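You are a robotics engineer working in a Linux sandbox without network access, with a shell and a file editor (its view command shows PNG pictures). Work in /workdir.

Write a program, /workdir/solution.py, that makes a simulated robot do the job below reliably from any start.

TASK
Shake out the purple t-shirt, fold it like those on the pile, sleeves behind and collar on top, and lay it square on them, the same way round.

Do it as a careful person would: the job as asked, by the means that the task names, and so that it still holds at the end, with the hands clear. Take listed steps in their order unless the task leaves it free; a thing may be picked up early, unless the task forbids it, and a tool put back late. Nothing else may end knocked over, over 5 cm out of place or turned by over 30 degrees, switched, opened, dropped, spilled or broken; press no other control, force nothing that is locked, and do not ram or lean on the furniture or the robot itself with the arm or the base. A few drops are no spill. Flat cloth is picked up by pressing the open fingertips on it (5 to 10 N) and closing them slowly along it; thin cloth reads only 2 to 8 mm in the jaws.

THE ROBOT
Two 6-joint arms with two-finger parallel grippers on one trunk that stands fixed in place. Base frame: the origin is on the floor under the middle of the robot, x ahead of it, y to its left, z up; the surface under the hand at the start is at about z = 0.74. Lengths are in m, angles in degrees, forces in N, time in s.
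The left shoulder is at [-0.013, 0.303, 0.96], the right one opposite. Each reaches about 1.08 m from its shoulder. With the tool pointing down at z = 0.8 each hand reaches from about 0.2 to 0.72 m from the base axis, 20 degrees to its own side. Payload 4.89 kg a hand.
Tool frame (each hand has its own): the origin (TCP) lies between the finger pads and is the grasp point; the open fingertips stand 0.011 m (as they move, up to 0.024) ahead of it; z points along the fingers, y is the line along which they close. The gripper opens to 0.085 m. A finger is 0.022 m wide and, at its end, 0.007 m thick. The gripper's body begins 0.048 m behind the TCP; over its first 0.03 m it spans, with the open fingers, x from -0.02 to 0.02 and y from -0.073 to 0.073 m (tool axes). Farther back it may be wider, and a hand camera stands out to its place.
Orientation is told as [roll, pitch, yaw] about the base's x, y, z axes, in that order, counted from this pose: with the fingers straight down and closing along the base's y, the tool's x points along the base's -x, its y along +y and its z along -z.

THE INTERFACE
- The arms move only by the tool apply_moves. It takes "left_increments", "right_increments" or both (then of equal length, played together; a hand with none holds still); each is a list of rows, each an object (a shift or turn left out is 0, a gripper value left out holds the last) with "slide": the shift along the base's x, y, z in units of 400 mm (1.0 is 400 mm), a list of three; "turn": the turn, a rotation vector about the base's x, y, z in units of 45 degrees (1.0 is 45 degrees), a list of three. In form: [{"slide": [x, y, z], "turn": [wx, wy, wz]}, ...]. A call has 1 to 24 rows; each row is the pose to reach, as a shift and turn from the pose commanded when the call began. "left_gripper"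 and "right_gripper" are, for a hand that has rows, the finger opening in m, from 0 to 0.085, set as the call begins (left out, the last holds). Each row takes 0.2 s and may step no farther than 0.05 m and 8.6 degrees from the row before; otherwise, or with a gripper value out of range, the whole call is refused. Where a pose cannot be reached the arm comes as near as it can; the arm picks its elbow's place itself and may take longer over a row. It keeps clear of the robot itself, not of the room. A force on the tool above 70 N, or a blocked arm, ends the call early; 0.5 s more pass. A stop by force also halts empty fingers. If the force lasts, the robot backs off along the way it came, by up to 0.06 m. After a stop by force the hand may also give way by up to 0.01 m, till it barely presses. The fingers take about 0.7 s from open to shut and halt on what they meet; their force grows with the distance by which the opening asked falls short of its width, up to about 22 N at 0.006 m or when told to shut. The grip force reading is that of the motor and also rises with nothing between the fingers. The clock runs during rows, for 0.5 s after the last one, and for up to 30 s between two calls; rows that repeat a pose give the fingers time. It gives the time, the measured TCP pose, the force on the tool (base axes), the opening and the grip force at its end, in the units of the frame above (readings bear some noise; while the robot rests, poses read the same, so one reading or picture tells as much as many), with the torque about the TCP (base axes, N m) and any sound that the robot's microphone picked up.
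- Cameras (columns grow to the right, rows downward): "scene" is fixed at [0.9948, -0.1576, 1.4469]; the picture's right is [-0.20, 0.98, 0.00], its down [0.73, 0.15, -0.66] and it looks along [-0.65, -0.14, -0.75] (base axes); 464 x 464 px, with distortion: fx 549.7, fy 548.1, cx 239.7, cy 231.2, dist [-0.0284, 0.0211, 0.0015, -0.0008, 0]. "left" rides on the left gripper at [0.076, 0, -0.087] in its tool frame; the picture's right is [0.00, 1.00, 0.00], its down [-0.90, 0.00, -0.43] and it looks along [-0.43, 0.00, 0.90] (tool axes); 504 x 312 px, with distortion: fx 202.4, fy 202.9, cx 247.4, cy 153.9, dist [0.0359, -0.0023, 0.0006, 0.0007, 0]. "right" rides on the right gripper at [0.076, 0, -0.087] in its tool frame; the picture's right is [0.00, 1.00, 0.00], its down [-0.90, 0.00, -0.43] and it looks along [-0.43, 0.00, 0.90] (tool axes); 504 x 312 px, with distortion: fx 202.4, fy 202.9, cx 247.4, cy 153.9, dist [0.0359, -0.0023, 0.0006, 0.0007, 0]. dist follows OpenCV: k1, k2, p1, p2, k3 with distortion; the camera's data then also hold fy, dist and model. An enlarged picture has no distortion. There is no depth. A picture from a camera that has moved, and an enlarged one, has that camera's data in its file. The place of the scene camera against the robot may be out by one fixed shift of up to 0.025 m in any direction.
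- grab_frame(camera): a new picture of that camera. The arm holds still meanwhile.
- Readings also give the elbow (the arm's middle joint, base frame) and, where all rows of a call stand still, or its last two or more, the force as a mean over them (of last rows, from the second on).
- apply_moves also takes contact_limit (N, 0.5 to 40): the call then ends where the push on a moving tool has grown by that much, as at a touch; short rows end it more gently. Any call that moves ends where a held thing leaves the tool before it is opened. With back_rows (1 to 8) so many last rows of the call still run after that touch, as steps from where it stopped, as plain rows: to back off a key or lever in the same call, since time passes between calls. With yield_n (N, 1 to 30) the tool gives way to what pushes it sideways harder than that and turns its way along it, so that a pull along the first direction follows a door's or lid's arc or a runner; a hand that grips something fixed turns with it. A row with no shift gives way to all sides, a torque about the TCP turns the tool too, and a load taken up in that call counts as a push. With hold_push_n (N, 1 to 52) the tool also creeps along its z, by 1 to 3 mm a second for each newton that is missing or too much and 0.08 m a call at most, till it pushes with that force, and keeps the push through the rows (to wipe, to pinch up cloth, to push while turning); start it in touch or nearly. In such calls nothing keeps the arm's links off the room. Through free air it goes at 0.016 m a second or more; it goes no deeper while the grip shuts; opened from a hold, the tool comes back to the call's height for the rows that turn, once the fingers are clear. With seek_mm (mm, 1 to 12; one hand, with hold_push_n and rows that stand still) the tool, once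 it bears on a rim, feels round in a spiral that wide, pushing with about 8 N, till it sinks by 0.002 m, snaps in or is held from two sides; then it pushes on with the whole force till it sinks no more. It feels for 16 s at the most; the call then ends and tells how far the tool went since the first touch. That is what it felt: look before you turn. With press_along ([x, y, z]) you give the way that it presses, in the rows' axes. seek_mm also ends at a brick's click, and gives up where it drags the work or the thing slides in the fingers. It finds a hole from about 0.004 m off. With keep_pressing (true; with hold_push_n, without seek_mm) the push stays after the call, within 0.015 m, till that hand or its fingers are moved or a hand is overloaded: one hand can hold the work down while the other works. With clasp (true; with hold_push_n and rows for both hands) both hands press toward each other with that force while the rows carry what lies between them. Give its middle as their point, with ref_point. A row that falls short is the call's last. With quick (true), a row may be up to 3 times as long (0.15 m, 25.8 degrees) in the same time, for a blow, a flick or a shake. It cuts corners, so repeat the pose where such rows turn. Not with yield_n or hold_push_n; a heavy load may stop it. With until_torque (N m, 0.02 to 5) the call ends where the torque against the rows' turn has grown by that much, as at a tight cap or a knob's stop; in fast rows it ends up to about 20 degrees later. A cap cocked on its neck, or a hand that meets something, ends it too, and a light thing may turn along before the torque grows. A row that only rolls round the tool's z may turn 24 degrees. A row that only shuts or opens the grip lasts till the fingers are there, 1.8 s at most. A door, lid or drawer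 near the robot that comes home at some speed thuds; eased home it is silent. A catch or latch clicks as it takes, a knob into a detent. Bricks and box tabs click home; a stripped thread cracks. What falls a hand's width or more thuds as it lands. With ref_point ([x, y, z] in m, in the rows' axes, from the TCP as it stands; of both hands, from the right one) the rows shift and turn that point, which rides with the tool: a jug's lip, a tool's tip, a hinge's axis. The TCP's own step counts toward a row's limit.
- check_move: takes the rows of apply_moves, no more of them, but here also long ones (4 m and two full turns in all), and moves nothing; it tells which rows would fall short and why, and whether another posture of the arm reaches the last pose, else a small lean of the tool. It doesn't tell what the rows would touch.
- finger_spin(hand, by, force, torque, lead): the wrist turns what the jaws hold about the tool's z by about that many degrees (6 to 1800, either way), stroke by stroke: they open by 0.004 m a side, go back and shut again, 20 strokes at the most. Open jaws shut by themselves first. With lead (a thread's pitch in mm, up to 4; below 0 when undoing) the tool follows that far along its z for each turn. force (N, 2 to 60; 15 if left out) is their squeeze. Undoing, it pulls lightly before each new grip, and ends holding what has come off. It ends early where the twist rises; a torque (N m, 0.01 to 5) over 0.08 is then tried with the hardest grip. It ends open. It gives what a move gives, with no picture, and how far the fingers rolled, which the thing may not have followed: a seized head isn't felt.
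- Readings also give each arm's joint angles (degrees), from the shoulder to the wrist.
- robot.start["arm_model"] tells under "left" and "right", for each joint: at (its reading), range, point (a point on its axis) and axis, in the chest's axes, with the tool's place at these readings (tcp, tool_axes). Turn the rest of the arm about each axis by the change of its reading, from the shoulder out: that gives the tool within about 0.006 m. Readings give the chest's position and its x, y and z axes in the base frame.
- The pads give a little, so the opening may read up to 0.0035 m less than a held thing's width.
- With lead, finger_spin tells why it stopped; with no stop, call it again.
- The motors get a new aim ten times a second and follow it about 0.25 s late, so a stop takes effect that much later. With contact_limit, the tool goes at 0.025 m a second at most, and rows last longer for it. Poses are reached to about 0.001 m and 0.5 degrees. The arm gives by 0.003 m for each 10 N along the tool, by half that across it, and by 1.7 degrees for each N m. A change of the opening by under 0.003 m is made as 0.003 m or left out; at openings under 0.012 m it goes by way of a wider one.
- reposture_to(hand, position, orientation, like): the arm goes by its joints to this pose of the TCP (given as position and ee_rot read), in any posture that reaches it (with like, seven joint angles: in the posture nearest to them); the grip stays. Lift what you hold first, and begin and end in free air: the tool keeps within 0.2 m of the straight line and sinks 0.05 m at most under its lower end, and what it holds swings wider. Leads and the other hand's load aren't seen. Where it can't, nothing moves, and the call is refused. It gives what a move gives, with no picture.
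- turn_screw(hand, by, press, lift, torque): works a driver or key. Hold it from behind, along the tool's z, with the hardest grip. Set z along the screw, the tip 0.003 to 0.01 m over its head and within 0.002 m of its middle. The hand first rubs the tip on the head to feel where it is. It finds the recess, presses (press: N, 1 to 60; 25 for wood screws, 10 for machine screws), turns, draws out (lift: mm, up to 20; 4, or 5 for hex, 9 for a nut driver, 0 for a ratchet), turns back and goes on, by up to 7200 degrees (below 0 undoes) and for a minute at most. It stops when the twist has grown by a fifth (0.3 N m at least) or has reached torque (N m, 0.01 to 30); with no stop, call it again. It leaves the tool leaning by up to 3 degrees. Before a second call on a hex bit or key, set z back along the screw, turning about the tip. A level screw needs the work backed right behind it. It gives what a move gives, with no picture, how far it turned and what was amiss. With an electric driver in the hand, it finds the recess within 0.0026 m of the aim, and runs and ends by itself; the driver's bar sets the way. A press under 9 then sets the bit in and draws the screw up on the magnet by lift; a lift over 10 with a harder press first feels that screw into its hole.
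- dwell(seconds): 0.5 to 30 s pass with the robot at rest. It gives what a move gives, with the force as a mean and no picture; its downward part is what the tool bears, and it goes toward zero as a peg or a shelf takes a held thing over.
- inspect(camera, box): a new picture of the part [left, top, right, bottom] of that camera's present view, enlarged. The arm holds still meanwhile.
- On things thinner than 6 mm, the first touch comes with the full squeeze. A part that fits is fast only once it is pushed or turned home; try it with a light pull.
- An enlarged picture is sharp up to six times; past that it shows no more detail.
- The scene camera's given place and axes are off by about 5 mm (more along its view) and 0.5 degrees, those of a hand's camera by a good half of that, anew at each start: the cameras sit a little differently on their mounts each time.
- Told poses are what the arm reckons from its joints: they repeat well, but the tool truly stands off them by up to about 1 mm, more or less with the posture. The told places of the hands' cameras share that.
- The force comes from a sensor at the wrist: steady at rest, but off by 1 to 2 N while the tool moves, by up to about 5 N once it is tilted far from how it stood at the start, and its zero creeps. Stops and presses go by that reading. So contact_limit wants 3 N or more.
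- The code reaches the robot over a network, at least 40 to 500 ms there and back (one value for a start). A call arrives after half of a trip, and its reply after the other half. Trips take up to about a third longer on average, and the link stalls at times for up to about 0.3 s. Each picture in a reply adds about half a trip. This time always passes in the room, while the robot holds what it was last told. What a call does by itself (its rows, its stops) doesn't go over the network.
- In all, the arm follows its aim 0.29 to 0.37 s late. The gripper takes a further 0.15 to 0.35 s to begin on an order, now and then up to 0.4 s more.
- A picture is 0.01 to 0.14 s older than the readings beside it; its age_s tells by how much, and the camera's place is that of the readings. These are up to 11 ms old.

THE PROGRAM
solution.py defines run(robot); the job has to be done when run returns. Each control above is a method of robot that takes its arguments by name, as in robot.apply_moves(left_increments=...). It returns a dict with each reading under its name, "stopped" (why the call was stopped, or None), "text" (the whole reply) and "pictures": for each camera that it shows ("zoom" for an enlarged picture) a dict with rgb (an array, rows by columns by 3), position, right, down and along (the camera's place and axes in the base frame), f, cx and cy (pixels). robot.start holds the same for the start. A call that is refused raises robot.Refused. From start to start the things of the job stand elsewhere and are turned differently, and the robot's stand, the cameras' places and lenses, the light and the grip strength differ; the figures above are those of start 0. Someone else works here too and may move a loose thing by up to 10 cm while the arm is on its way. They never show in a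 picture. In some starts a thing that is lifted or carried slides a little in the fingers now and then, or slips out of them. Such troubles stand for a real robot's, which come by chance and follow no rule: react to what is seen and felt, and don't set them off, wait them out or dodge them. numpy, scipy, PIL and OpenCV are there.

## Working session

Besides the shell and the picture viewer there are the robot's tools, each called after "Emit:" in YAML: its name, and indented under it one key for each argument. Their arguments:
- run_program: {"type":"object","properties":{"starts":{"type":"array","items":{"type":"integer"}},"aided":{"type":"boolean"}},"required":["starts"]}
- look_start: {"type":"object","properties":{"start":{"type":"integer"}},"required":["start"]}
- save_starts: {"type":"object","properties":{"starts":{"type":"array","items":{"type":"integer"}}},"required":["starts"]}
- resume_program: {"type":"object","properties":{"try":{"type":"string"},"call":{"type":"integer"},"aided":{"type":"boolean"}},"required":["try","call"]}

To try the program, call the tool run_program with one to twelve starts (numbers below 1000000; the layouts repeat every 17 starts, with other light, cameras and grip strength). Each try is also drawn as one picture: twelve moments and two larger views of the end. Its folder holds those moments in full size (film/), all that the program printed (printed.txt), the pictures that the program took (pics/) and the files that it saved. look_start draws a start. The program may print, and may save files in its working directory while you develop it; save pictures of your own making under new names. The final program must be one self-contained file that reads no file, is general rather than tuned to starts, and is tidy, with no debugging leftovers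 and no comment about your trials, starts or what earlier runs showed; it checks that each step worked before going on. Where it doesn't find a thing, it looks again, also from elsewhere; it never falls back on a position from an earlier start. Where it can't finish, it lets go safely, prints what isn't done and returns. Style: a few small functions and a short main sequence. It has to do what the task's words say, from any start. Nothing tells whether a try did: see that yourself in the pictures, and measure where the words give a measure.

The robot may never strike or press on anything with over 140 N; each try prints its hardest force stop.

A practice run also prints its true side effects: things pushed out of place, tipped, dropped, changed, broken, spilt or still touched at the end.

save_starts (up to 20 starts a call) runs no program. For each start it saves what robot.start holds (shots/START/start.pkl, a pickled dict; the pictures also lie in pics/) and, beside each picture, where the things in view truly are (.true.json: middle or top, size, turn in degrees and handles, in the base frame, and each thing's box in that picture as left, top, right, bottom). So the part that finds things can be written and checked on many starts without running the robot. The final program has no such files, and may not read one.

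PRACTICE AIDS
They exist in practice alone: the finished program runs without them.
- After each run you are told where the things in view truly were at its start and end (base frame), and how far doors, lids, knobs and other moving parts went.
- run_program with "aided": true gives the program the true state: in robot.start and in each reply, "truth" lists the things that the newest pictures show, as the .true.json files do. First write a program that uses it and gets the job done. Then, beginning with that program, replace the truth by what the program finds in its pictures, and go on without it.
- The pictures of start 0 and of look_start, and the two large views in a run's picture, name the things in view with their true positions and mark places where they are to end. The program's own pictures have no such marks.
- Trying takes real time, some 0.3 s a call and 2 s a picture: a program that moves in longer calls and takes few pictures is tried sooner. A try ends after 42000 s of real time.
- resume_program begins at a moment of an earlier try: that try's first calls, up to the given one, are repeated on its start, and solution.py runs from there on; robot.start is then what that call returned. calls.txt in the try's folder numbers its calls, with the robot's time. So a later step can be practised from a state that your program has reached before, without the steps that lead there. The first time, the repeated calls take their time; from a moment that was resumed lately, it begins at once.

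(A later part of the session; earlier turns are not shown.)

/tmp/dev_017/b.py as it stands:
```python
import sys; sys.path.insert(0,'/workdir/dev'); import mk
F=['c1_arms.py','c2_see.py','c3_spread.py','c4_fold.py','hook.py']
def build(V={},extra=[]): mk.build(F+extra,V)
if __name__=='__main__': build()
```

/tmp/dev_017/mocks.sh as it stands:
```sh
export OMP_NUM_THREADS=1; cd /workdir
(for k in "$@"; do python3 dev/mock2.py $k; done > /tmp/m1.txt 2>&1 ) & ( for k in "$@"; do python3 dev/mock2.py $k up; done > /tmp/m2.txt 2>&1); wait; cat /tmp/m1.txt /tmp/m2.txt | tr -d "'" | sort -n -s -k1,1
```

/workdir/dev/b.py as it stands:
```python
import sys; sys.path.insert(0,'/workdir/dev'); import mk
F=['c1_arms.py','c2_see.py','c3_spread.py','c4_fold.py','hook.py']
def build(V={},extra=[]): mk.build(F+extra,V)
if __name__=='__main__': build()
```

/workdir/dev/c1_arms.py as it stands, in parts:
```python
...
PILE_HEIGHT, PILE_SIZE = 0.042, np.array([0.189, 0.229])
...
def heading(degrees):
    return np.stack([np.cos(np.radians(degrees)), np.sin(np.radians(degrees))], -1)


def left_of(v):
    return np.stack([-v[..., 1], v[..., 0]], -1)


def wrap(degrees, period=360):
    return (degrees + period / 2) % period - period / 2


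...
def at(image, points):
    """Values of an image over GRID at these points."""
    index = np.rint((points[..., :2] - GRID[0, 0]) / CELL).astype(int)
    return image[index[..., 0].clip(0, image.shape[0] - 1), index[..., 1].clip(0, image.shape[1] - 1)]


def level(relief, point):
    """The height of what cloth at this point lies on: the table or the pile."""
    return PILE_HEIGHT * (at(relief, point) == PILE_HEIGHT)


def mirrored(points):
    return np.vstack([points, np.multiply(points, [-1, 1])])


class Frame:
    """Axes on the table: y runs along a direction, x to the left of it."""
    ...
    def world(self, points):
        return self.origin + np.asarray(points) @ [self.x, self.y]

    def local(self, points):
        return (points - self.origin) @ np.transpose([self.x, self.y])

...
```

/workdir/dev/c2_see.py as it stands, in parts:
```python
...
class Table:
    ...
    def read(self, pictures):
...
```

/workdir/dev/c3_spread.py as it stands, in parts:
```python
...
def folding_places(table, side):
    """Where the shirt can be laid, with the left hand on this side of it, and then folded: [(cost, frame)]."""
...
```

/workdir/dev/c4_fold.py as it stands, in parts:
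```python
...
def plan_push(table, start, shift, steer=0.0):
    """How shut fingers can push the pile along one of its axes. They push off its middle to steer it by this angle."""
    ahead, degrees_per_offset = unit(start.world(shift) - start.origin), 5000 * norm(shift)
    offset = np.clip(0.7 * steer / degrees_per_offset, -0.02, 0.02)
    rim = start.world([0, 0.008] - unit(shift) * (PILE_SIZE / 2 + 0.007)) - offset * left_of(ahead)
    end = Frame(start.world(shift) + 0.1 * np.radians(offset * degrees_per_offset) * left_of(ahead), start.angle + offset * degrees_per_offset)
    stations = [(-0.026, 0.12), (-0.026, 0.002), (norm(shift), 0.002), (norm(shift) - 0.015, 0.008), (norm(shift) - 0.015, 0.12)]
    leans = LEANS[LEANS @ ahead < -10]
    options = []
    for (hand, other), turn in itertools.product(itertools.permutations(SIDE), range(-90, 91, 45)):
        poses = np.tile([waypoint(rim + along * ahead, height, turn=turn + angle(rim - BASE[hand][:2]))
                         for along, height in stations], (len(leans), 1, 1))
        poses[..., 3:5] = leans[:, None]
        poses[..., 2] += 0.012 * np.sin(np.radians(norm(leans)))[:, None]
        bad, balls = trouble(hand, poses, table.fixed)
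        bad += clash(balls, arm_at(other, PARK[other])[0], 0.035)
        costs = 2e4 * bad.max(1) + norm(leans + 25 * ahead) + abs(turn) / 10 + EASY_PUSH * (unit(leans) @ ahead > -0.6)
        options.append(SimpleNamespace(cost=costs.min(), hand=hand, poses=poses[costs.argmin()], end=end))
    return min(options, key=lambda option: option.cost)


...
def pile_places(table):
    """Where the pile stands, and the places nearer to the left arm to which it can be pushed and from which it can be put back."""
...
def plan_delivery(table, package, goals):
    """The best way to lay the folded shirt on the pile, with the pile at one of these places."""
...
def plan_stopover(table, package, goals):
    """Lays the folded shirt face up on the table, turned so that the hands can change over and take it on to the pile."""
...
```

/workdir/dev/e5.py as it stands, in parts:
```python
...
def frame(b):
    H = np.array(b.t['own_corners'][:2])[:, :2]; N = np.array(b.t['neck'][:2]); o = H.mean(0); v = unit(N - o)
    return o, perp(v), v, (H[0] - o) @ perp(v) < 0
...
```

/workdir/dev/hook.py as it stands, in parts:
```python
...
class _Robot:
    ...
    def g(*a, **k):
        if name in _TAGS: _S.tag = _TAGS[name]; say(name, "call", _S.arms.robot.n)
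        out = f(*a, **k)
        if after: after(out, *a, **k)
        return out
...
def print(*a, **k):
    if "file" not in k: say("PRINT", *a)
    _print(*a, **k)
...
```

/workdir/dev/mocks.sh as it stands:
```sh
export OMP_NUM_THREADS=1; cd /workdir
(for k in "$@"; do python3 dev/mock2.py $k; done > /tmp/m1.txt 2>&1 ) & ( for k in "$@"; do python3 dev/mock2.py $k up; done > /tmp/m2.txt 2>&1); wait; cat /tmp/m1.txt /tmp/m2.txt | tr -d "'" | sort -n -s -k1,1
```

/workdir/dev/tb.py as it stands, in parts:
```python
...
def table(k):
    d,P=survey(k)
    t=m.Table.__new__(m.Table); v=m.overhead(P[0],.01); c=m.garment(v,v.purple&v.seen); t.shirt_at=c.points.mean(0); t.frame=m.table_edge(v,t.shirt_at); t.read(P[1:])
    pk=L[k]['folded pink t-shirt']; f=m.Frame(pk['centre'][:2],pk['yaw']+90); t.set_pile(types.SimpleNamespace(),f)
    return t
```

```bash
cd /workdir; cat dev/c3_spread.py; diff -r keep/dev_038 dev | grep -v '^Only in'
```

```text
# ---------------------------------------------------------------- the shape of a t-shirt
# In a shirt's frame the origin is the middle of the hem and y points to the collar.

def polyline(*corners, spacing=0.015):
    return np.vstack([np.linspace(a, b, max(2, int(norm(np.subtract(b, a)) / spacing))) for a, b in zip(corners, corners[1:])])


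HEM = polyline((-0.14, 0), (0.14, 0))
HEM_END = np.vstack([HEM, mirrored(polyline((HALF_WIDTH, 0.02), (HALF_WIDTH, 0.11)))])
FLANK = polyline((HALF_WIDTH, 0.02), (HALF_WIDTH, 0.22))
SHOULDERS = mirrored(polyline((0, 0.43), (0.03, 0.435), (0.052, 0.445), (0.075, 0.433), (0.125, 0.406), spacing=0.008))


def gaps(cloth, frame, shape):
    """How far each point of a shape lies outside the cloth."""
    return ndimage.map_coordinates(cloth.gap, ((frame.world(shape) - GRID[0, 0]) / CELL).T, order=1, mode="nearest")


def fit(cloth, frame, shape):
    """The frame near this one in which the shape lies best on the cloth's outline."""
    def moved(change):
        return Frame(frame.origin + change[:2], frame.angle + 300 * change[2])

    best = optimize.least_squares(lambda change: np.r_[gaps(cloth, moved(change), shape), 0.15 * change],
                                  np.zeros(3), loss="soft_l1", f_scale=0.003, x_scale=0.01)
    return moved(best.x)


def find_hem(cloth):
    """The frame of the likeliest hem, a straight edge of the shirt's width between square corners, and its misfit."""
    def misfit(frame):
        hollow = above(gaps(cloth, frame, HEM_END * [0.8, 0.8] + [0, 0.03]), 0)
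        x, y = frame.local(cloth.outline).T
        stray = above(abs(x[y < 0.1]).max(initial=0), 0.19) + above(-y.min(), 0.03)
        return np.minimum(abs(gaps(cloth, frame, HEM_END)), 0.03).mean() + hollow.mean() + 0.2 * stray

    guesses = [Frame((a + b) / 2, angle(b - a) + 90) for a, b in itertools.permutations(cloth.corners, 2)
               if 0.22 < norm(b - a) < 0.36]
    frames = [fit(cloth, frame, HEM_END) for frame in sorted(guesses, key=misfit)[:5]]
    return min(((frame, misfit(frame)) for frame in frames), key=lambda found: found[1], default=(None, 1))


def flat_frame(cloth, hem, slack):
    """The shirt's frame if it lies flat and open with both sleeves out, within limits times the slack; else None."""
    x, y = hem.local(cloth.outline).T
    short = LENGTH - y[abs(x) < 0.08].max()
    body = np.vstack([mirrored(FLANK[:-3]), HEM, SHOULDERS - [0, short]])
    frame = fit(cloth, hem, body)
    misfit = abs(gaps(cloth, frame, body))
    sleeves = min(x[y > 0.2].max(initial=0), -x[y > 0.2].min(initial=0))
    if max(abs(short) / 0.028, misfit.mean() / 0.0044, np.percentile(misfit, 95) / 0.0135) < slack and sleeves > 0.175:
        return frame


def tip_spot(table, cloth, tip):
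    """Where to pinch a tip of the outline, farther in on the pile, and the direction into the cloth."""
    inward = unit(cloth.points[norm(cloth.points - tip) < 0.05].mean(0) - tip)
    return tip + (0.04 if level(table.relief, tip + 0.04 * inward) else 0.016) * inward, inward


def hem_corner(cloth, frame, side):
    points = frame.local(cloth.outline)
    points = points[points[:, 1] < 0.12]
    return points[np.argmax(points @ [side, -1])]


# ---------------------------------------------------------------- shaking out

def strain(hand, points, height):
    """A rough cost of having this hand at these points."""
    away, other = norm(points - BASE[hand][:2]), norm(points - BASE[hand][:2] * [1, -1])
    reach = np.hypot(away, height - BASE[hand][2])
    return 100 * above(reach, 0.85) + 3000 * above(reach, 1.05) + 500 * above(0.33, away) + 500 * above(0.47, other)


def pair_strain(left, right, height=0):
    crossing = abs(line_turn(left, right))
    return strain("left", left, height) + strain("right", right, height) + 0.1 * above(crossing, 45) + 3 * above(crossing, 85)


def either_way(first, second):
    return np.minimum(pair_strain(first, second), pair_strain(second, first))


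def placements(table, footprint, cost):
    """For each direction, the frame on the free top that costs least: [(cost, frame)], best first."""
    found = []
    for degrees in np.arange(0, 360, 10) + table.frame.angle:
        frame = Frame([0, 0], degrees)

        def where(point):
            return table.spots + frame.world(point)

        crowding = at(table.crowding, table.spots[:, None] + frame.world(footprint))
        costs = 1500 * crowding.max(1) + 3000 * crowding.mean(1) + cost(where, degrees)
        costs += 30 * norm(where(footprint.mean(0)) - table.frame.world([-0.04, 0.26]))
        found.append((costs.min(), Frame(table.spots[costs.argmin()], degrees)))
    return sorted(found, key=lambda option: option[0])


def lay_ways(pinches, frame, offsets, drop, turn=0):
    """Ways that lift the held points till the cloth hangs free, shake it, and lay it down along the frame's y."""
    top, start = drop + 0.05, frame.world([0, 1.08 * drop])
    held = np.array([pinch.held for pinch in pinches.values()])
    middle = held.mean(0)
    ways = []
    for point, offset in zip(held, offsets):
        arm = angle(point - middle)
        radius = np.linspace(0.95 * norm(point - middle), 0.92 * abs(offset), 4)
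        way = [waypoint(middle + radius[0] * heading(arm), 0.13)]
        way += [waypoint(middle + k / 3 * (start - middle) + radius[k] * heading(arm + k / 3 * turn),
                         top * share, turn=k / 3 * turn) for k, share in ((1, 0.7), (2, 0.95), (3, 1))]
        way += [waypoint(way[-1][:2], top + 0.09, turn=turn)]
        way += [waypoint(frame.world([taut * offset, short * drop]), 0.012 + high * drop, turn=turn)
                for short, high, taut in zip((1.08, 0.82, 0.49, 0.2, 0), (1.03, 0.64, 0.26, 0.06, 0), (0.94, 0.97, 0.98, 1, 1))]
        ways.append(way)
    return ways


def draw_out(arms, table, cloth, laid):
    """Lifts the shirt by a tip, at best the one that hung lowest when it was last laid, and lays it down in a line."""
    def routes(pinches):
        hand, = pinches

        def cost(where, _):
            near, far = where([0, 0]), where([0, 0.48])
            inland = table.frame.local(where([0, 0.3]))[:, 1]
            return strain(hand, near, 0) + strain(hand, where([0, 0.54]), 0.6) + either_way(near, far) + 2000 * above(0.19, inland)

        for extra, frame in placements(table, mirrored(polyline((0.03, -0.02), (0.11, 0.25), (0.08, 0.48), spacing=0.06)), cost)[:3]:
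            yield extra, lay_ways(pinches, frame, [0], 0.5), frame

    tips = cloth.outline[::4]
    slimness = np.array([-np.sum(norm(cloth.points[::4] - tip) < 0.06) / 700 for tip in tips])
    score = slimness + 1.5 * norm(tips - cloth.points.mean(0)) - 5 * at(table.crowding, tips) + 0.01 * RANDOM.normal(size=len(tips))
    if laid:
        score += 5 * laid.local(tips)[:, 1]
    for _ in range(4):
        tip = tips[score.argmax()]
        plan = plan_carry([tip_spot(table, cloth, tip)], routes, table.relief)
        if plan:
            return lay(arms, table, plan, 0.5, thickness=0.012)
        score[norm(tips - tip) < 0.06] = -np.inf


def lay_strain(where, x, drop):
    """A rough cost of a lay with the left hand this far to the left and the right hand opposite."""
    return sum(pair_strain(where([x, y]), where([-x, y]), height) for y, height in ((0, 0), (1.08 * drop, drop + 0.1)))


def plan_two_handed(table, spots, drop, half, places, sides=(1, -1), bite=0.04):
    """Lays the cloth from two spots, held 2 * half apart, at one of places(x of the left hand).
    Side +1 puts the first spot on the left of the frame's y."""
    def routes(pinches):
        first, held = SIDE[next(iter(pinches))], np.array([pinch.held for pinch in pinches.values()])
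        options = [(cost, frame, side) for side in sides for cost, frame in places(side * first * half)]
        for cost, frame, side in sorted(options, key=lambda option: option[0]):
            offsets = [side * half, -side * half]
            turn = line_turn(*frame.world([[offsets[0], 0], [offsets[1], 0]])[::first]) - line_turn(*held[::first])
            turn += wrap(angle(side * frame.x) - angle(held[0] - held[1]) - turn)
            yield cost, lay_ways(pinches, frame, offsets, drop, turn), frame

    return plan_carry(spots, routes, table.relief, bite)


def folding_places(table, side):
    """Where the shirt can be laid, with the left hand on this side of it, and then folded: [(cost, frame)]."""
    def cost(where, _):
        laying = lay_strain(where, 0.135 * side, 0.44)
        halving = np.min([sum(pair_strain(where([x, y]), where([-x, y])) for y in (0, 0.39)) for x in (0.07, -0.07)], 0)
        sides = sum(np.minimum(either_way(where([0.15 * side, 0]), where([0.21 * side, 0.32])), 30) for side in (1, -1))
        inland = np.minimum(*[table.frame.local(where([x, 0]))[:, 1] for x in (0.12, -0.12)])
        return laying + halving + sides + 3000 * above(0.055, inland)

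    def sequel(laid):
        frames = [Frame(laid.world(drift), laid.angle) for drift in mirrored([[0.015, 0], [0.015, -0.03]])]
        plans = [plan_half_fold(table, frame, mirrored([[0.071, 0.012]]), LENGTH) for frame in frames]
        plans += [plan_side_fold(table, laid, side, [spot]) for side in (1, -1) for spot in ([0.155, -0.005], [0.215, 0.31])]
        return sum(0.1 * plan.cost + sum(abs(pinch.askew) / 2 for pinch in plan.pinches.values()) if plan else 150
                   for plan in plans)

    footprint = mirrored(polyline((0, -0.02), (0.175, -0.02), (0.175, 0.2), (0.225, 0.32), (0.07, 0.44), (0, 0.44), spacing=0.06))
    places = [(rough + 1500 * ahead, frame.shifted([0, ahead])) for rough, frame in placements(table, footprint, cost)[:6]
              for ahead in (0, 0.025)]
    return sorted(((rough + sequel(frame), frame) for rough, frame in places), key=lambda option: option[0])[:8]


def lay(arms, table, plan, drop, thickness, stroke=0.0):
    """Carries out a lay; gives the frame along which the cloth was laid, or None."""
    if plan and arms.carry(plan, thickness, stroke=stroke, shake_at=4):
        table.shirt_at = plan.note[0].world([0, drop / 2])
        return plan.note[0]


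def lay_by_tips(arms, table, cloth, tips, sides=(1, -1)):
    """Hangs the shirt from two tips of its outline."""
    spots = [tip_spot(table, cloth, tip) for tip in tips]
    half = 0.49 * norm(spots[0][0] - spots[1][0]) - 0.018
    footprint = mirrored(polyline((0, -0.02), (half + 0.02, -0.02), (half * 0.8, 0.33), (0, 0.36), spacing=0.07))

    def places(x):
        return placements(table, footprint, lambda where, _: lay_strain(where, x, 0.34))[:3]

    if half > 0.11:
        return lay(arms, table, plan_two_handed(table, spots, 0.34, half, places, sides), 0.3, thickness=0.008, stroke=-0.03)


def far_tips(cloth, laid):
    """The tip that hung lowest, and the one farthest from it."""
    first = cloth.corners[np.argmax(laid.local(cloth.corners)[:, 1])]
    return first, cloth.corners[np.argmax(norm(cloth.corners - first))]


def sleeve_tips(cloth, hem):
    points = cloth.outline[hem.local(cloth.outline)[:, 1] > 0.2]
    return [points[np.argmax(hem.local(points) @ [side, 0.3])] for side in (1, -1)]


def lay_by_hem(arms, table, cloth, hem, face_up, bite=0.028):
    """Hangs the shirt from the corners of its hem and lays it on its face where both hands can fold it."""
    inward, inset, stroke = ([0, 1], [0.014, 0.010], 0.03) if face_up else ([1, 0], [0.010, 0.014], -0.02)
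    spots, half = [], HALF_WIDTH - 0.002 - inset[0] - inward[0] * bite / 2
    for side in (1, -1):
        asides = np.array([0, 0.02, 0.04, 0.06])
        points = hem.world(hem_corner(cloth, hem, side) + (inset + np.outer(asides, [1, 0])) * [-side, 1])
        first_on_table = np.argmax(table.frame.local(points)[:, 1] > 0.022)
        spots.append((points[first_on_table], hem.world(np.multiply(inward, [-side, 1])) - hem.origin))
        half -= asides[first_on_table] / 2

    def places(x):
        return [(cost + 50 * table.used.count(frame), frame) for cost, frame in table.folding_places[np.sign(x)]]

    plan = plan_two_handed(table, spots, 0.44, half, places, [-1 if face_up else 1], bite)
    table.used.append(lay(arms, table, plan, 0.42, thickness=0.004, stroke=stroke))
    return table.used[-1]


def shake_out(arms, table):
    """Lays the shirt down again and again till it lies flat on its face; gives what is seen then, and its frame."""
    laid, face_up, steps = None, False, ["none"]
    while arms.reading["clock"] < LAST_LAY:
        cloth = table.find_shirt(arms, table.shirt_at, level(table.relief, table.shirt_at) + 0.006)
        hem, misfit = find_hem(cloth)
        spread = misfit < 0.009 and cloth.area > 0.07
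        face_up = not face_up if steps[-1] == "sleeves" else shows_print(cloth)
        if spread and not face_up and steps[-1] == "hem":
            flat = flat_frame(cloth, hem, min(0.85 + 0.12 * steps.count("hem"), 1.5))
            if flat and any(plan_half_fold(table, flat, mirrored([[0.078, depth]]), LENGTH) for depth in (0.012, 0.03)):
                return cloth, flat
        tries = 2 if spread and hem.local(cloth.outline)[:, 1].max() < LENGTH - 0.05 else 4
        stuck = steps[-tries:] == ["hem"] * tries or steps[-2:] == ["failed"] * 2
        tangled = steps[-1] == "tips" and cloth.area < 0.055 or steps[-2:] == ["tips"] * 2
        if spread and not stuck:
            step, laid = "hem", lay_by_hem(arms, table, cloth, hem, face_up)
        elif spread and "sleeves" not in steps[-5:] and steps[-3:] != ["failed"] * 3:
            step, laid = "sleeves", lay_by_tips(arms, table, cloth, sleeve_tips(cloth, hem), [1])
        elif laid and not tangled:
            step, laid = "tips", lay_by_tips(arms, table, cloth, far_tips(cloth, laid))
        else:
            step, laid = "draw", draw_out(arms, table, cloth, laid)
        steps.append(step if laid else "failed")
    raise Unfinished("the shirt could not be spread flat")
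diff -r keep/dev_038/c1_arms.py dev/c1_arms.py
157c157,158
<     total = above(span, 0.80) + above(abs(roll), 166) / 500 + above(at(relief, poses), poses[:, 2])
---
>     fingers = poses[:, None, :2] + np.array([[-0.012], [0.012]]) * heading(poses[:, 5:] + 90)
>     total = above(span, 0.80) + above(abs(roll), 166) / 500 + above(at(relief, fingers).max(1), poses[:, 2])
diff -r keep/dev_038/c2_see.py dev/c2_see.py
138c138
<         corner = abs(frame.local(points)) - [0.098, 0.093]
---
>         corner = abs(frame.local(points)) - [0.106, 0.100]
147c147
<     return best[0], beyond_rim(best[1], GRID) < 0.025 if best[1] else np.zeros(GRID.shape[:2], bool)
---
>     return best[0], beyond_rim(best[1], GRID) < 0.015 if best[1] else np.zeros(GRID.shape[:2], bool)
```

```bash
cd /workdir; python3 - <<'E'
p='dev/c1_arms.py'; s=open(p).read()
old='''    """The height of what cloth at this point lies on: the table or the pile."""
    return PILE_HEIGHT * (at(relief, point) == PILE_HEIGHT)
'''
new='''    """The height of what cloth at this point lies on: the table, or the pile if the point is well inside its rim."""
    return PILE_HEIGHT * np.all(at(relief, point + 0.01 * heading(np.arange(0, 360, 90))) == PILE_HEIGHT)
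'''
assert old in s
open(p,'w').write(s.replace(old,new))
E
grep -n "level(" dev/c*.py; python3 dev/b.py; time bash dev/mocks.sh 2 1 0
```

```text
dev/c1_arms.py:75:def level(relief, point):
dev/c1_arms.py:266:        poses = np.array([waypoint(spot, level(relief, spot), lean * heading(y), y)
dev/c1_arms.py:286:            ways = {hand: [waypoint(pinch.spot, level(relief, pinch.spot), way[0][3:5]), *way]
dev/c3_spread.py:60:    return tip + (0.04 if level(table.relief, tip + 0.04 * inward) else 0.016) * inward, inward
dev/c3_spread.py:244:        cloth = table.find_shirt(arms, table.shirt_at, level(table.relief, table.shirt_at) + 0.006)
[]
0 lay 90 [-0.27  0.25] side (rl, 207) side (r, 6) side (r, 3) half (lr, 141, -20>40) Not done: the folded shirt could not be laid on the pile
clock 166.8
0 lay -100 [0.12 0.29] side (lr, 142, -20>40) side (r, 6) side (r, 2) half (rl, 186, 20>-40) placed (rl, 632, 29, [37, 38]) placed (lr, 216, -125, [33, 27]) clock 299.7
1 lay 0 [-0.08  0.07] side (rl, 11) side (rl, 10) half (lr, 80) placed (lr, 175, 99, [33, 7]) placed (lr, 91, 51, [33, 37]) clock 233.6
1 lay -180 [-0.04  0.47] side (l, 5) side (l, 4) side (lr, 51) half (rl, 60) placed (rl, 61, -31, [37, 37]) clock 214.1
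2 lay 90 [-0.25  0.29] side (rl, 207) side (r, 6) side (r, 3) half (lr, 174, -20>40) placed (lr, 669, 51, [30, 22]) placed (lr, 242, 40, [30, 7]) clock 297.6
2 lay -90 [0.16 0.26] side (lr, 49) side (r, 6) side (r, 2) half (rl, 213, 40>-80) placed (rl, 492, 29, [37, 23]) placed (lr, 154, -121, [37, 15]) clock 294.8
real	5m3.493s
user	8m47.627s
sys	0m19.818s
```

```bash
cd /workdir; cat dev/mock2.py; cat dev/mk.py; nproc
```

```text
"""kinematic mock: real survey pictures, then a scripted drawn shirt; checks planners and bugs"""
import sys, os, glob, pickle, json, time, numpy as np, cv2, importlib.util
sys.path.insert(0,'/workdir/dev'); import geo, mock1; from lay import L
from scipy.spatial.transform import Rotation as Rot
FLAT=mock1.FLAT; R0=mock1.R0
k=int(sys.argv[1]); os.makedirs(f'/tmp/mock/{k}{"u"*(len(sys.argv)>2)}',exist_ok=True); os.chdir(f'/tmp/mock/{k}{"u"*(len(sys.argv)>2)}')
sp=importlib.util.spec_from_file_location('m','/workdir/solution.py'); m=importlib.util.module_from_spec(sp); sp.loader.exec_module(m)
from surv import survey; d,P=survey(k)
pk=L[k]['folded pink t-shirt']; PILE=m.Frame(pk['centre'][:2],pk['yaw']+90); RECT=np.array([(.09,-.11),(.09,.11),(-.09,.11),(-.09,-.11)])
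W=dict(poly=None,frame=None,bear=None,q=list(P))
class Robot(mock1.Robot):
    def apply_moves(s,**a): return dict(super().apply_moves(**a),stopped=None,text='')
    def grab_frame(s,camera):
        if camera=='scene': return dict(pictures={camera:s.start['pictures'][camera]})
        if W['q']: return dict(pictures={camera:W['q'].pop(0)})
        p=dict(s.start['pictures'][camera]); R=Rot.from_euler('xyz',s.st[camera+'_ee_rot'],degrees=True).as_matrix()@R0
        p.update(position=s.st[camera+'_position']+R@[.076,0,-.087],right=R@[0,1,0],down=R@[-.903,0,-.43],along=R@[-.43,0,.903])
        im=np.full((312,504,3),170,np.uint8)
        def draw(f,q,z,c):
            q=np.vstack([np.linspace(a,b,8) for a,b in zip(q,np.roll(q,-1,0))])
            cv2.fillPoly(im,[np.nan_to_num(geo.project(p,np.c_[f.world(q),np.full(len(q),.74+z)])).round().astype(np.int32)],c)
        B=RECT*.3+[0,-.06]; draw(PILE,RECT,.03,(200,110,150)); draw(PILE,B,.03,(200,130,60))
        if W['poly'] is None:
            if m._S.tag=='' and W.get('pile'): return dict(pictures={camera:P[0]})
            W['pile']=1
        else:
            z=.052 if m.norm(W['frame'].origin-PILE.origin)<.02 else .008; draw(W['frame'],W['poly'],z,(135,100,180))
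            if W['bear'] is not None: draw(W['frame'],B+W['bear'],z,(200,130,60))
        p['rgb']=im; return dict(pictures={camera:p})
def after(name,fn):
    f=getattr(m,name)
    def g(*a,**k):
        t=time.time(); o=f(*a,**k); fn(o,*a); (not o or time.time()-t>5) and print(f'{name}:{bool(o)}:{time.time()-t:.0f}s',end=' '); return o
    setattr(m,name,g)
def drawn(o,*a):
    if o: W.update(frame=o,poly=np.array([(0,-.03),(.04,.02),(.09,.2),(.06,.36),(0,.47),(-.07,.35),(-.05,.2),(-.03,.02)]),bear=None)
def tips(o,*a):
    if o: W.update(frame=m.Frame(o.world([0,.33]),o.angle+180),poly=np.minimum(FLAT,[1,.36]),bear=np.array([0,.25]) if len(sys.argv)>2 and len(a)<5 else None)
def hem(o,*a):
    if o: W.update(frame=m.Frame(o.world([0,-.015]),o.angle),poly=FLAT*[1,1]-np.outer(FLAT[:,0]*(abs(FLAT[:,0])>.22),[.1,0]),bear=None); print('lay',round(m.wrap(o.angle-a[1].frame.angle)),a[1].frame.local(o.origin).round(2),end=' ')
after('draw_out',drawn); after('lay_by_tips',tips); after('lay_by_hem',hem)
_c=m.Arms.carry
def carry(s,plan,*a,**k):
    o=_c(s,plan,*a,**k); t=m._S.tag
    if t in('side','half','tug','placed'): print(t,plan and (''.join(h[0] for h in plan.paths),round(plan.cost))+tuple(f'{p.askew}>{plan.paths[h][-1,5]-plan.paths[h][0,5]:.0f}' for h,p in plan.pinches.items() if p.askew)+((round(list(plan.paths.values())[0][-1,5]-list(plan.paths.values())[0][0,5]),[int(m.norm(p[-1,3:5])) for p in plan.paths.values()]) if t in('tug','placed') else ()),end=' ')
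    if o and t=='side':
        q=np.vstack([np.linspace(a,b,6) for a,b in zip(W['poly'],np.roll(W['poly'],-1,0))]) if len(W['poly'])<20 else W['poly']
        for p in plan.pinches.values():
            x,y=W['frame'].local(p.spot); side=np.sign(x); z=(q[:,1]<.17) if y<.16 else q[:,1]>=.17; q[z&(side*q[:,0]>.092),0]=side*.092
        W['poly']=q
    if o and t=='half': W.update(frame=m.Frame(W['frame'].world([0,.32]),W['frame'].angle),poly=RECT*[1,1.1],bear=None)
    if o and t=='placed': W.update(frame=plan.note[0],poly=RECT,bear=np.array([0,.02]))
    return o
m.Arms.carry=carry
_sp=m.Table.set_pile
def sp(t,a,f):
    global PILE
    if W['frame'] is not None and W['bear'] is not None and m.norm(W['frame'].origin-PILE.origin)<.02: W['frame']=f
    PILE=f; _sp(t,a,f)
m.Table.set_pile=sp
r=Robot(int(d.split('start')[1]) if os.path.exists('/workdir/shots/'+d.split('start')[1]) else k,None); r.start['pictures']={c:geo.load(f'{d}/pics/000_{c}.png') for c in ('scene','left','right')}
m.LAST_START=0; m.V['cap']=1e5 ; m.stack=m._stack; print(k,end=' '); m.run(r); print('clock',r.st['clock'])
import pickle
def key(k):
    sc=pickle.load(open(f'/workdir/shots/{k}/start.pkl','rb'))['pictures']['scene']; return str(round(float(sc['f'])+float(sc['position'][0]),3))
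def build(files,V):
    D={key(k):dict(v,start=k) for k,v in V.items()}; assert len(D)==len(V)
    open('/workdir/solution.py','w').write(''.join(open('/workdir/dev/'+f).read() for f in files)+'VARIANTS = '+repr(D)+'\n'); print(list(V))
2
```

```bash
cd /workdir; export OMP_NUM_THREADS=1
cat keep/dev_038/c1_arms.py keep/dev_038/c2_see.py keep/dev_038/c3_spread.py keep/dev_038/c4_fold.py dev/hook.py > /tmp/s038.py; echo 'VARIANTS = {}' >> /tmp/s038.py
cat dev/c1_arms.py keep/dev_038/c2_see.py dev/c3_spread.py dev/c4_fold.py dev/hook.py > /tmp/sfing.py; echo 'VARIANTS = {}' >> /tmp/sfing.py
sed -i "s#spec_from_file_location('m','/workdir/solution.py')#spec_from_file_location('m',os.environ.get('SOL','/workdir/solution.py'))#" dev/mock2.py
(SOL=/tmp/s038.py python3 dev/mock2.py 0 > /tmp/a.txt 2>&1 &  SOL=/tmp/sfing.py python3 dev/mock2.py 0 > /tmp/b.txt 2>&1; wait); cat /tmp/a.txt /tmp/b.txt | tr -d "'"
```

```text
0 lay 90 [-0.27  0.25] side (rl, 207) side (r, 6) side (r, 3) half (lr, 138, -20>40) Not done: the folded shirt could not be laid on the pile
clock 164.4
0 lay 90 [-0.27  0.25] side (rl, 207) side (r, 6) side (r, 3) half (lr, 138, -20>40) Not done: the folded shirt could not be laid on the pile
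clock 164.4
```

```bash
cd /workdir; export OMP_NUM_THREADS=1; ls keep/dev_035
cat keep/dev_035/c1_arms.py keep/dev_035/c2_see.py keep/dev_035/c3_spread.py keep/dev_035/c4_fold.py dev/hook.py > /tmp/s035.py; echo 'VARIANTS = {}' >> /tmp/s035.py
(SOL=/tmp/s035.py python3 dev/mock2.py 0 > /tmp/a.txt 2>&1 &  python3 dev/mock2.py 4 > /tmp/b.txt 2>&1; wait); cat /tmp/a.txt /tmp/b.txt | tr -d "'"; cat dev/tb.py; cat dev/t_stage.py | head -40
```

```text
b.py
c1_arms.py
c2_see.py
c3_spread.py
c4_fold.py
col.py
e1.py
e2.py
e3.py
e4.py
e5.py
e6.py
e7.py
fitc.py
fitc2.py
fitc3.py
fitc4.py
geo.py
heaps.py
hook.py
lay.py
lib0.py
lib1.py
lib2.py
line.sh
mk.py
mk5.py
mkx.py
mock0.py
mock1.py
mock2.py
mocks.sh
ov.py
ov2.py
seq.py
surv.py
t_corn.py
t_f.py
t_f2.py
t_face.py
t_flat.py
t_h2.py
t_h3.py
t_h4.py
t_half.py
t_hang.py
t_hem.py
t_map.py
t_own.py
t_p.py
t_pl.py
t_place.py
t_reach.py
t_rel.py
t_stage.py
t_survey.py
t_tub.py
t_wall.py
t_why.py
t_why2.py
t_why3.py
t_why4.py
tb.py
tile.py
tops.py
vs.py
ws.py
wx.py
x1.py
x2.py
x3.py
x4.py
x5.py
x6.py
xp.py
xx.py
0 lay 90 [-0.27  0.25] side (rl, 186) side (r, 5) side (r, 3) half (lr, 139, -20>40) Not done: the folded shirt could not be laid on the pile
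clock 164.0
4 lay 90 [-0.22  0.22] side (rl, 186) side (r, 6) side (r, 3) half (lr, 134) placed (lr, 969, 40, [33, 16]) placed None placed (rl, 574, 2, [23, 54]) Not done: the folded shirt could not be laid on the pile
clock 271.2
"""load the current build and a surveyed table of layout k (cached)"""
import sys, os, glob, pickle, time, numpy as np, importlib.util
sys.path.insert(0,'/workdir/dev'); import geo; from lay import L; from surv import survey
os.makedirs('/tmp/mock/tb',exist_ok=True); os.chdir('/tmp/mock/tb')
src=''.join(open('/workdir/dev/'+f).read() for f in ('c1_arms.py','c2_see.py','c3_spread.py','c4_fold.py'))
import types; m=types.ModuleType('m'); exec(src,m.__dict__)
def table(k):
    d,P=survey(k)
    t=m.Table.__new__(m.Table); v=m.overhead(P[0],.01); c=m.garment(v,v.purple&v.seen); t.shirt_at=c.points.mean(0); t.frame=m.table_edge(v,t.shirt_at); t.read(P[1:])
    pk=L[k]['folded pink t-shirt']; f=m.Frame(pk['centre'][:2],pk['yaw']+90); t.set_pile(types.SimpleNamespace(),f)
    return t
from t_hang import *
D={0:.15,2:.07,4:.13,9:.06,11:.08,12:.05,13:.05,14:.04}
for k in map(int,sys.argv[1:]):
    t=table(k); f=min(m.folding_places(t,1),key=lambda o:o[0])[1]; pk=m.Frame(f.world([0,.32]),f.angle); goal=m.Frame(t.pile.world([0,-D.get(k,0)]),t.pile.angle)
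    print(k,'package',t.frame.local(pk.origin).round(2),round(m.wrap(pk.angle)))
    R=[]
    for flip in (True,False):
      base=(-110 if flip else 70) if t.frame.angle<-20 else (70 if flip else -110)
      for a in base+np.arange(-30,31,15):
        for depth in (.11,.15,.2):
          for x in (-.15,-.05,.05):
            st=m.Frame(t.frame.world([x,depth]),a)
            crowd=m.at(t.crowding,st.world(m.mirrored([[.09,.11],[.09,-.11]]))).max()
            if crowd>.045: continue
            p=m.plan_hang(t,pk,S,st,0,flip)
            q=p and m.plan_hang(t,st,S,goal,m.PILE_HEIGHT,not flip)
            if q: R.append((p.cost+q.cost,flip,a,depth,x,round(crowd,3),show(p),show(q)))
    print(len(R))
    for r in sorted(R,key=lambda r:r[0])[:12]: print('  ',round(r[0]),*r[1:])
```

```bash
cd /workdir; ls runs | tail -5; for r in 035 038; do ls runs/$r* -d; done; ls runs/038*/ | head -20; cat dev/line.sh
```

```text
038_start70
038_start72
038_start76
038_start77
038_start79
runs/035_start300
runs/035_start301
runs/035_start302
runs/035_start303
runs/035_start304
runs/035_start305
runs/035_start306
runs/035_start307
runs/035_start308
runs/035_start309
runs/035_start310
runs/035_start311
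runs/038_start34
runs/038_start36
runs/038_start38
runs/038_start42
runs/038_start43
runs/038_start47
runs/038_start65
runs/038_start70
runs/038_start72
runs/038_start76
runs/038_start77
runs/038_start79
runs/038_start34/:
calls.txt
film
film.png
log.txt
pics
poses.txt
printed.txt
solution.py
v01_.png
v02_.png
v03_draw.png
v04_tips.png
v05_hem.png
v06_tips.png
v07_draw.png
v08_tips.png
v09_tips.png
v10_draw.png
v11_tips.png
cd /workdir; for d in runs/$1_*; do echo "== ${d#runs/}: $(grep -E "^ *[0-9.]+ (draw_out|lay_by_tips|lay_by_hem|fold_sides|fold_in_half|push_pile|lay_on_pile|pat_flat|PRINT|SUCCESS|end|  stopover)" $d/log.txt | sed -E 's/ call [0-9]+//; s/^ +//; s/\.[0-9] +/:/; s/lay_by_//; s/draw_out/draw/; s/fold_in_//; s/fold_//; s/PRINT //; s/Starting over: the/**/' | tr '\n' ' ')"; done
```

```bash
cd /workdir; bash dev/line.sh 038 | cut -c1-420; cat runs/035_start306/printed.txt | head -20
cat > dev/t_del.py <<'E'
from tb import *
from types import SimpleNamespace as N
k=int(sys.argv[1]); t=table(k); goals=m.pile_places(t)
print(k,'pile',t.frame.local(t.pile.origin).round(2),round(m.wrap(t.pile.angle-t.frame.angle)),'goals',[tuple(t.pile.local(g.origin).round(2)) for g in goals])
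pl=sorted([(c,s,f) for s in (1,-1) for c,f in m.folding_places(t,s)],key=lambda o:o[0])
seen=[]
for c,s,f in pl:
    key=(round(m.wrap(f.angle-t.frame.angle)),)
    if key in seen or c>pl[0][0]+200: continue
    seen.append(key)
    size=np.array([.172,.225]); pk=m.Frame(f.world([0,.32]),f.angle); corners=m.mirrored([size*[.5,-.5]+[-.02,.019]])
    P=N(frame=pk,size=size,corners=corners,face_down=True); t0=time.time()
    d=m.plan_delivery(t,P,goals); so=None if d else m.plan_stopover(t,P,goals)
    print('  side',s,'cost',round(c),'ang',key[0],t.frame.local(f.origin).round(2),'direct',d and (round(d.cost),t.pile.local(d.note[0].origin).round(2)),'stop',so and round(so.cost),round(time.time()-t0),flush=True)
E
export OMP_NUM_THREADS=1; cd dev; (timeout 400 python3 t_del.py 0 > /tmp/a.txt 2>&1 & timeout 400 python3 t_del.py 4 > /tmp/b.txt 2>&1; wait); cat /tmp/a.txt /tmp/b.txt
```

```text
== 038_start34: 46:draw 76:tips 106:hem 143:tips 145:draw 176:tips 211:tips 241:draw 275:tips 306:tips 344:hem 380:hem 424:tips 459:hem 492:hem 531:tips 533:hem 571:Not done: cap 573:end 
== 038_start36: 45:draw 74:tips 112:tips 141:hem 179:hem 220:hem 258:sides 322:half 350:lay_on_pile 350:stopover 406:push_pile 467:pat_flat 494:push_pile 521:SUCCESS 523:end 
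== 038_start38: 45:draw 79:tips 114:hem 149:hem 185:sides 243:half 270:lay_on_pile 270:stopover 328:push_pile 389:pat_flat 419:push_pile 452:SUCCESS 454:end 
== 038_start42: 46:draw 79:tips 110:hem 143:hem 182:hem 221:sides 284:half 334:lay_on_pile 334:stopover 388:push_pile 446:pat_flat 482:push_pile 495:SUCCESS 497:end 
== 038_start43: 47:draw 80:tips 116:hem 153:hem 190:hem 233:sides 291:half 379:lay_on_pile 379:stopover 440:push_pile 487:pat_flat 514:push_pile 527:SUCCESS 530:end 
== 038_start47: 46:draw 77:tips 111:tips 147:draw 176:tips 208:tips 210:draw 243:tips 277:tips 314:hem 351:hem 388:sides 451:half 482:lay_on_pile 482:stopover 536:push_pile 591:Not done: cap 592:end 
== 038_start65: 45:draw 78:tips 108:tips 142:draw 171:tips 205:hem 243:hem 274:sides 332:half 365:lay_on_pile 365:push_pile 415:pat_flat 445:SUCCESS 447:end 
== 038_start70: 50:draw 82:tips 121:tips 158:hem 204:hem 245:hem 286:hem 325:sides 391:half 423:lay_on_pile 423:push_pile 493:push_pile 524:** shirt on the pile is askew 527:draw 570:Not done: cap 572:end 
== 038_start72: 45:draw 74:tips 109:hem 144:sides 204:half 233:lay_on_pile 233:stopover 284:push_pile 347:pat_flat 374:push_pile 395:SUCCESS 397:end 
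== 038_start76: 50:draw 85:tips 119:tips 166:hem 214:tips 217:draw 253:tips 294:tips 329:hem 377:sides 468:half 499:lay_on_pile 499:stopover 566:Not done: cap 568:end 
== 038_start77: 47:draw 83:tips 118:tips 150:draw 181:tips 213:tips 243:hem 245:hem 247:tips 281:tips 312:tips 345:hem 383:hem 428:hem 467:hem 510:tips 544:tips 580:Not done: cap 582:end 
== 038_start79: 46:draw 75:tips 108:hem 149:hem 185:sides 224:half 253:lay_on_pile 253:push_pile 298:pat_flat 329:push_pile 350:SUCCESS 352:end 
Starting over: the shirt on the pile is of another size
Starting over: the shirt on the pile is of another size
Starting over: the shirt could not be folded in half
Not done: the pile could not be pushed back to its place
0 pile [-0.41  0.25] -17 goals [(np.float64(0.0), np.float64(0.0)), (np.float64(0.0), np.float64(-0.03)), (np.float64(0.0), np.float64(-0.06)), (np.float64(0.0), np.float64(-0.09)), (np.float64(-0.0), np.float64(-0.12)), (np.float64(-0.0), np.float64(-0.15)), (np.float64(0.06), np.float64(0.0)), (np.float64(0.06), np.float64(-0.03)), (np.float64(0.06), np.float64(-0.06)), (np.float64(0.06), np.float64(-0.09)), (np.float64(0.06), np.float64(-0.12)), (np.float64(0.06), np.float64(-0.15)), (np.float64(0.12), np.float64(0.0)), (np.float64(0.12), np.float64(-0.03)), (np.float64(0.12), np.float64(-0.06)), (np.float64(0.12), np.float64(-0.09)), (np.float64(0.12), np.float64(-0.12)), (np.float64(0.12), np.float64(-0.15)), (np.float64(0.12), np.float64(-0.18))]
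  side 1 cost 289 ang 80 [-0.27  0.23] direct None stop 1065 51
  side 1 cost 289 ang 90 [-0.27  0.25] direct None stop 1041 45
  side -1 cost 372 ang -100 [0.12 0.29] direct None stop 624 33
  side -1 cost 376 ang -90 [0.14 0.25] direct None stop 626 34
  side -1 cost 446 ang -80 [0.14 0.18] direct None stop 617 33
4 pile [-0.37  0.23] 12 goals [(np.float64(0.0), np.float64(0.0)), (np.float64(0.06), np.float64(-0.0)), (np.float64(0.12), np.float64(0.0)), (np.float64(0.12), np.float64(-0.03)), (np.float64(0.12), np.float64(-0.06)), (np.float64(0.12), np.float64(-0.09))]
  side -1 cost 431 ang -90 [0.18 0.24] direct None stop 566 18
  side -1 cost 556 ang -80 [0.18 0.17] direct None stop 562 17
  side 1 cost 596 ang 80 [-0.22  0.21] direct None stop 1023 18
  side -1 cost 597 ang -100 [0.15 0.28] direct None stop 555 19
  side 1 cost 612 ang 90 [-0.22  0.22] direct None stop 1010 18
```

```bash
cd /workdir; cat > dev/t_del2.py <<'E'
from tb import *
from types import SimpleNamespace as N
k=int(sys.argv[1]); t=table(k); goals=m.pile_places(t)
f=min([(c,f) for c,f in m.folding_places(t,1) if abs(m.wrap(f.angle-t.frame.angle)-90)<1],key=lambda o:o[0])[1]
size=np.array([.18,.242]); pk=m.Frame(f.world([0,.305]),f.angle); corners=m.mirrored([size*[.5,-.5]+[-.02,.019]])
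P=N(frame=pk,size=size,corners=corners,face_down=True)
_pp=m.plan_paths; LOG=[]
def pp(*a):
    o=_pp(*a); LOG.append({h[0]:round(p.trouble,3) for h,p in o.items()}); return o
m.plan_paths=pp
_ph=m.plan_hang; 
def ph(table,package,goal,floor):
    LOG.clear(); o=_ph(table,package,goal,floor)
    if floor==0: print('\nstop',t.frame.local(goal.origin).round(2),round(m.wrap(goal.angle-t.frame.angle)),o and round(o.cost),LOG,end=' -> ',flush=True)
    elif o: print(round(o.cost),end=' ')
    else: print('x' if not LOG else f'({min(max(l.values()) for l in LOG)})',end=' ')
    return o
m.plan_hang=ph
r=m.plan_stopover(t,P,goals); print('\n',r and r.cost)
E
export OMP_NUM_THREADS=1; cd dev; (timeout 300 python3 t_del2.py 0 > /tmp/a.txt 2>&1 & timeout 300 python3 t_del2.py 4 > /tmp/b.txt 2>&1; wait); cat /tmp/a.txt /tmp/b.txt | sed 's/np.float64//g' | tr -d "'"
```

```text
stop [0.03 0.16] -70 86 [{l: (0.0), r: (0.0)}] -> (0.195) (0.165) (0.135) (0.105) (0.075) (0.057) (0.193) (0.163) (0.133) (0.103) (0.073) (0.057) (0.195) (0.165) (0.135) (0.105) (0.074) (0.057) (0.057) 
stop [0.05 0.13] 110 None [{l: (0.021), r: (0.001)}] -> 
stop [-0.08  0.15] -80 31 [{l: (0.0), r: (0.0)}] -> x x x x x x x x x 
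stop [-0.05  0.12] 100 876 [{l: (0.008), r: (0.0)}] -> (0.197) (0.167) (0.137) (0.107) (0.079) (0.047) (0.195) (0.164) (0.134) (0.104) (0.074) (0.195) (0.165) 
stop [0.05 0.13] 120 448 [{l: (0.0), r: (0.0)}] -> (0.195) (0.165) (0.135) (0.105) (0.075) (0.045) (0.193) (0.163) (0.133) (0.103) (0.072) (0.042) (0.195) (0.164) (0.134) (0.104) (0.074) (0.044) (0.014) 
stop [0.04 0.17] -60 107 [{l: (0.0), r: (0.0)}] -> (0.197) (0.167) (0.136) (0.106) (0.076) (0.046) (0.196) (0.166) (0.136) (0.106) (0.076) (0.046) (0.197) (0.167) (0.137) (0.106) (0.076) (0.046) (0.023) 
stop [-0.09  0.16] -90 27 [{l: (0.0), r: (0.0)}] -> x x x x x x x x x 
stop [-0.07  0.13] 90 None [{l: (0.015), r: (0.0)}] -> 
stop [0.04 0.14] 130 436 [{l: (0.002), r: (0.0)}] -> x x x x x x x x x x x x x x x x x x x 
stop [0.03 0.18] -50 137 [{l: (0.0), r: (0.0)}] -> (0.196) (0.166) (0.136) (0.106) (0.076) (0.046) (0.195) (0.165) (0.135) (0.105) (0.075) (0.044) (0.198) (0.167) (0.138) (0.108) (0.077) (0.047) (0.017) 
stop [-0.07  0.13] -100 31 [{l: (0.0), r: (0.0)}] -> x x x x x x x x x x x x 
stop [-0.08  0.15] 80 None [{l: (0.034), r: (0.004)}] -> 
 None

stop [-0.01  0.13] -80 25 [{l: (0.0), r: (0.0)}] -> x x x x x x 
stop [0.04 0.12] 100 923 [{l: (0.005), r: (0.0)}] -> (0.148) (0.117) (0.09) (0.063) (0.036) 280 
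stop [0.05 0.16] -70 88 [{l: (0.0), r: (0.0)}] -> (0.146) (0.116) (0.089) (0.062) (0.046) (0.046) 
stop [0.08 0.13] 110 None [{l: (0.016), r: (0.0)}] -> 
stop [-0.01  0.13] -90 18 [{l: (0.0), r: (0.0)}] -> x x x x x x 
stop [-0.    0.12] 90 None [{l: (0.013), r: (0.0)}] -> 
stop [0.08 0.13] 120 447 [{l: (0.0), r: (0.0)}] -> (0.146) (0.116) (0.089) (0.062) (0.035) 287 
stop [0.07 0.17] -60 113 [{l: (0.0), r: (0.0)}] -> (0.146) (0.116) (0.089) (0.062) (0.035) (0.03) 
stop [-0.    0.12] -100 24 [{l: (0.0), r: (0.0)}] -> x x x x x x 
stop [-0.01  0.13] 80 None [{l: (0.032), r: (0.004)}] -> 
stop [0.07 0.15] 130 530 [{l: (0.01), r: (0.0)}] -> x x x x x x 
stop [0.05 0.18] -50 156 [{l: (0.0), r: (0.0)}] -> (0.148) (0.119) (0.09) (0.063) (0.038) 591 
 996.9824173431747
```

```bash
cd /workdir; cat dev/c1_arms.py dev/c2_see.py dev/c3_spread.py dev/c4_fold.py > solution.py; cp solution.py keep/final_039.py; mkdir -p keep/dev_039; cp dev/c[1-4]_*.py keep/dev_039/
python3 -m py_compile solution.py && echo compiled; wc -l solution.py; awk 'length>140{print FILENAME": "FNR": "length}' solution.py; grep -n "print(\|open(\|VARIANTS\|truth\|imwrite\|pickle" solution.py; python3 -m pyflakes solution.py 2>&1 | head; md5sum solution.py
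```

```text
compiled
1233 solution.py
solution.py: 1032: 143
505:def shows_print(cloth):
595:        if not shows_print(cloth):
858:        face_up = not face_up if steps[-1] == "sleeves" else shows_print(cloth)
1145:        package, goals = SimpleNamespace(frame=frame, size=size, corners=corners, face_down=not shows_print(cloth)), pile_places(table)
1224:            print("Starting over:", reason)
1232:        print("Not done:", reason)
python3.13: No module named pyflakes
5539a115d682f3975c20e87b262d0c86  solution.py
```

```bash
cd /workdir; python3 - <<'E'
p='dev/c4_fold.py'; s=open(p).read()
old='''    end = Frame(start.world(shift) + 0.1 * np.radians(offset * degrees_per_offset) * left_of(ahead), start.angle + offset * degrees_per_offset)
'''
new='''    swerve = offset * degrees_per_offset
    end = Frame(start.world(shift) + 0.1 * np.radians(swerve) * left_of(ahead), start.angle + swerve)
'''
assert old in s
open(p,'w').write(s.replace(old,new))
E
cat dev/c1_arms.py dev/c2_see.py dev/c3_spread.py dev/c4_fold.py > solution.py; cp solution.py keep/final_039.py; cp dev/c[1-4]_*.py keep/dev_039/
python3 -m py_compile solution.py && echo compiled
cd dev; OMP_NUM_THREADS=1 python3 - <<'E'
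from tb import *
t=table(2); p=m.plan_push(t,t.pile,np.array([0,-.06]),4.0); print(round(p.cost),p.hand,t.pile.local(p.end.origin).round(3),round(p.end.angle-t.pile.angle,1))
print(m.level(t.relief,t.pile.origin), m.level(t.relief,t.pile.world([0.09,0])), m.level(t.relief,t.pile.world([0.07,0])))
E
cd ..; md5sum solution.py
```

```text
compiled
4 right [-0.005 -0.06 ] 2.8
0.042 0.0 0.042
b8f6fadebe5c2c7939962442f00c145d  solution.py
```

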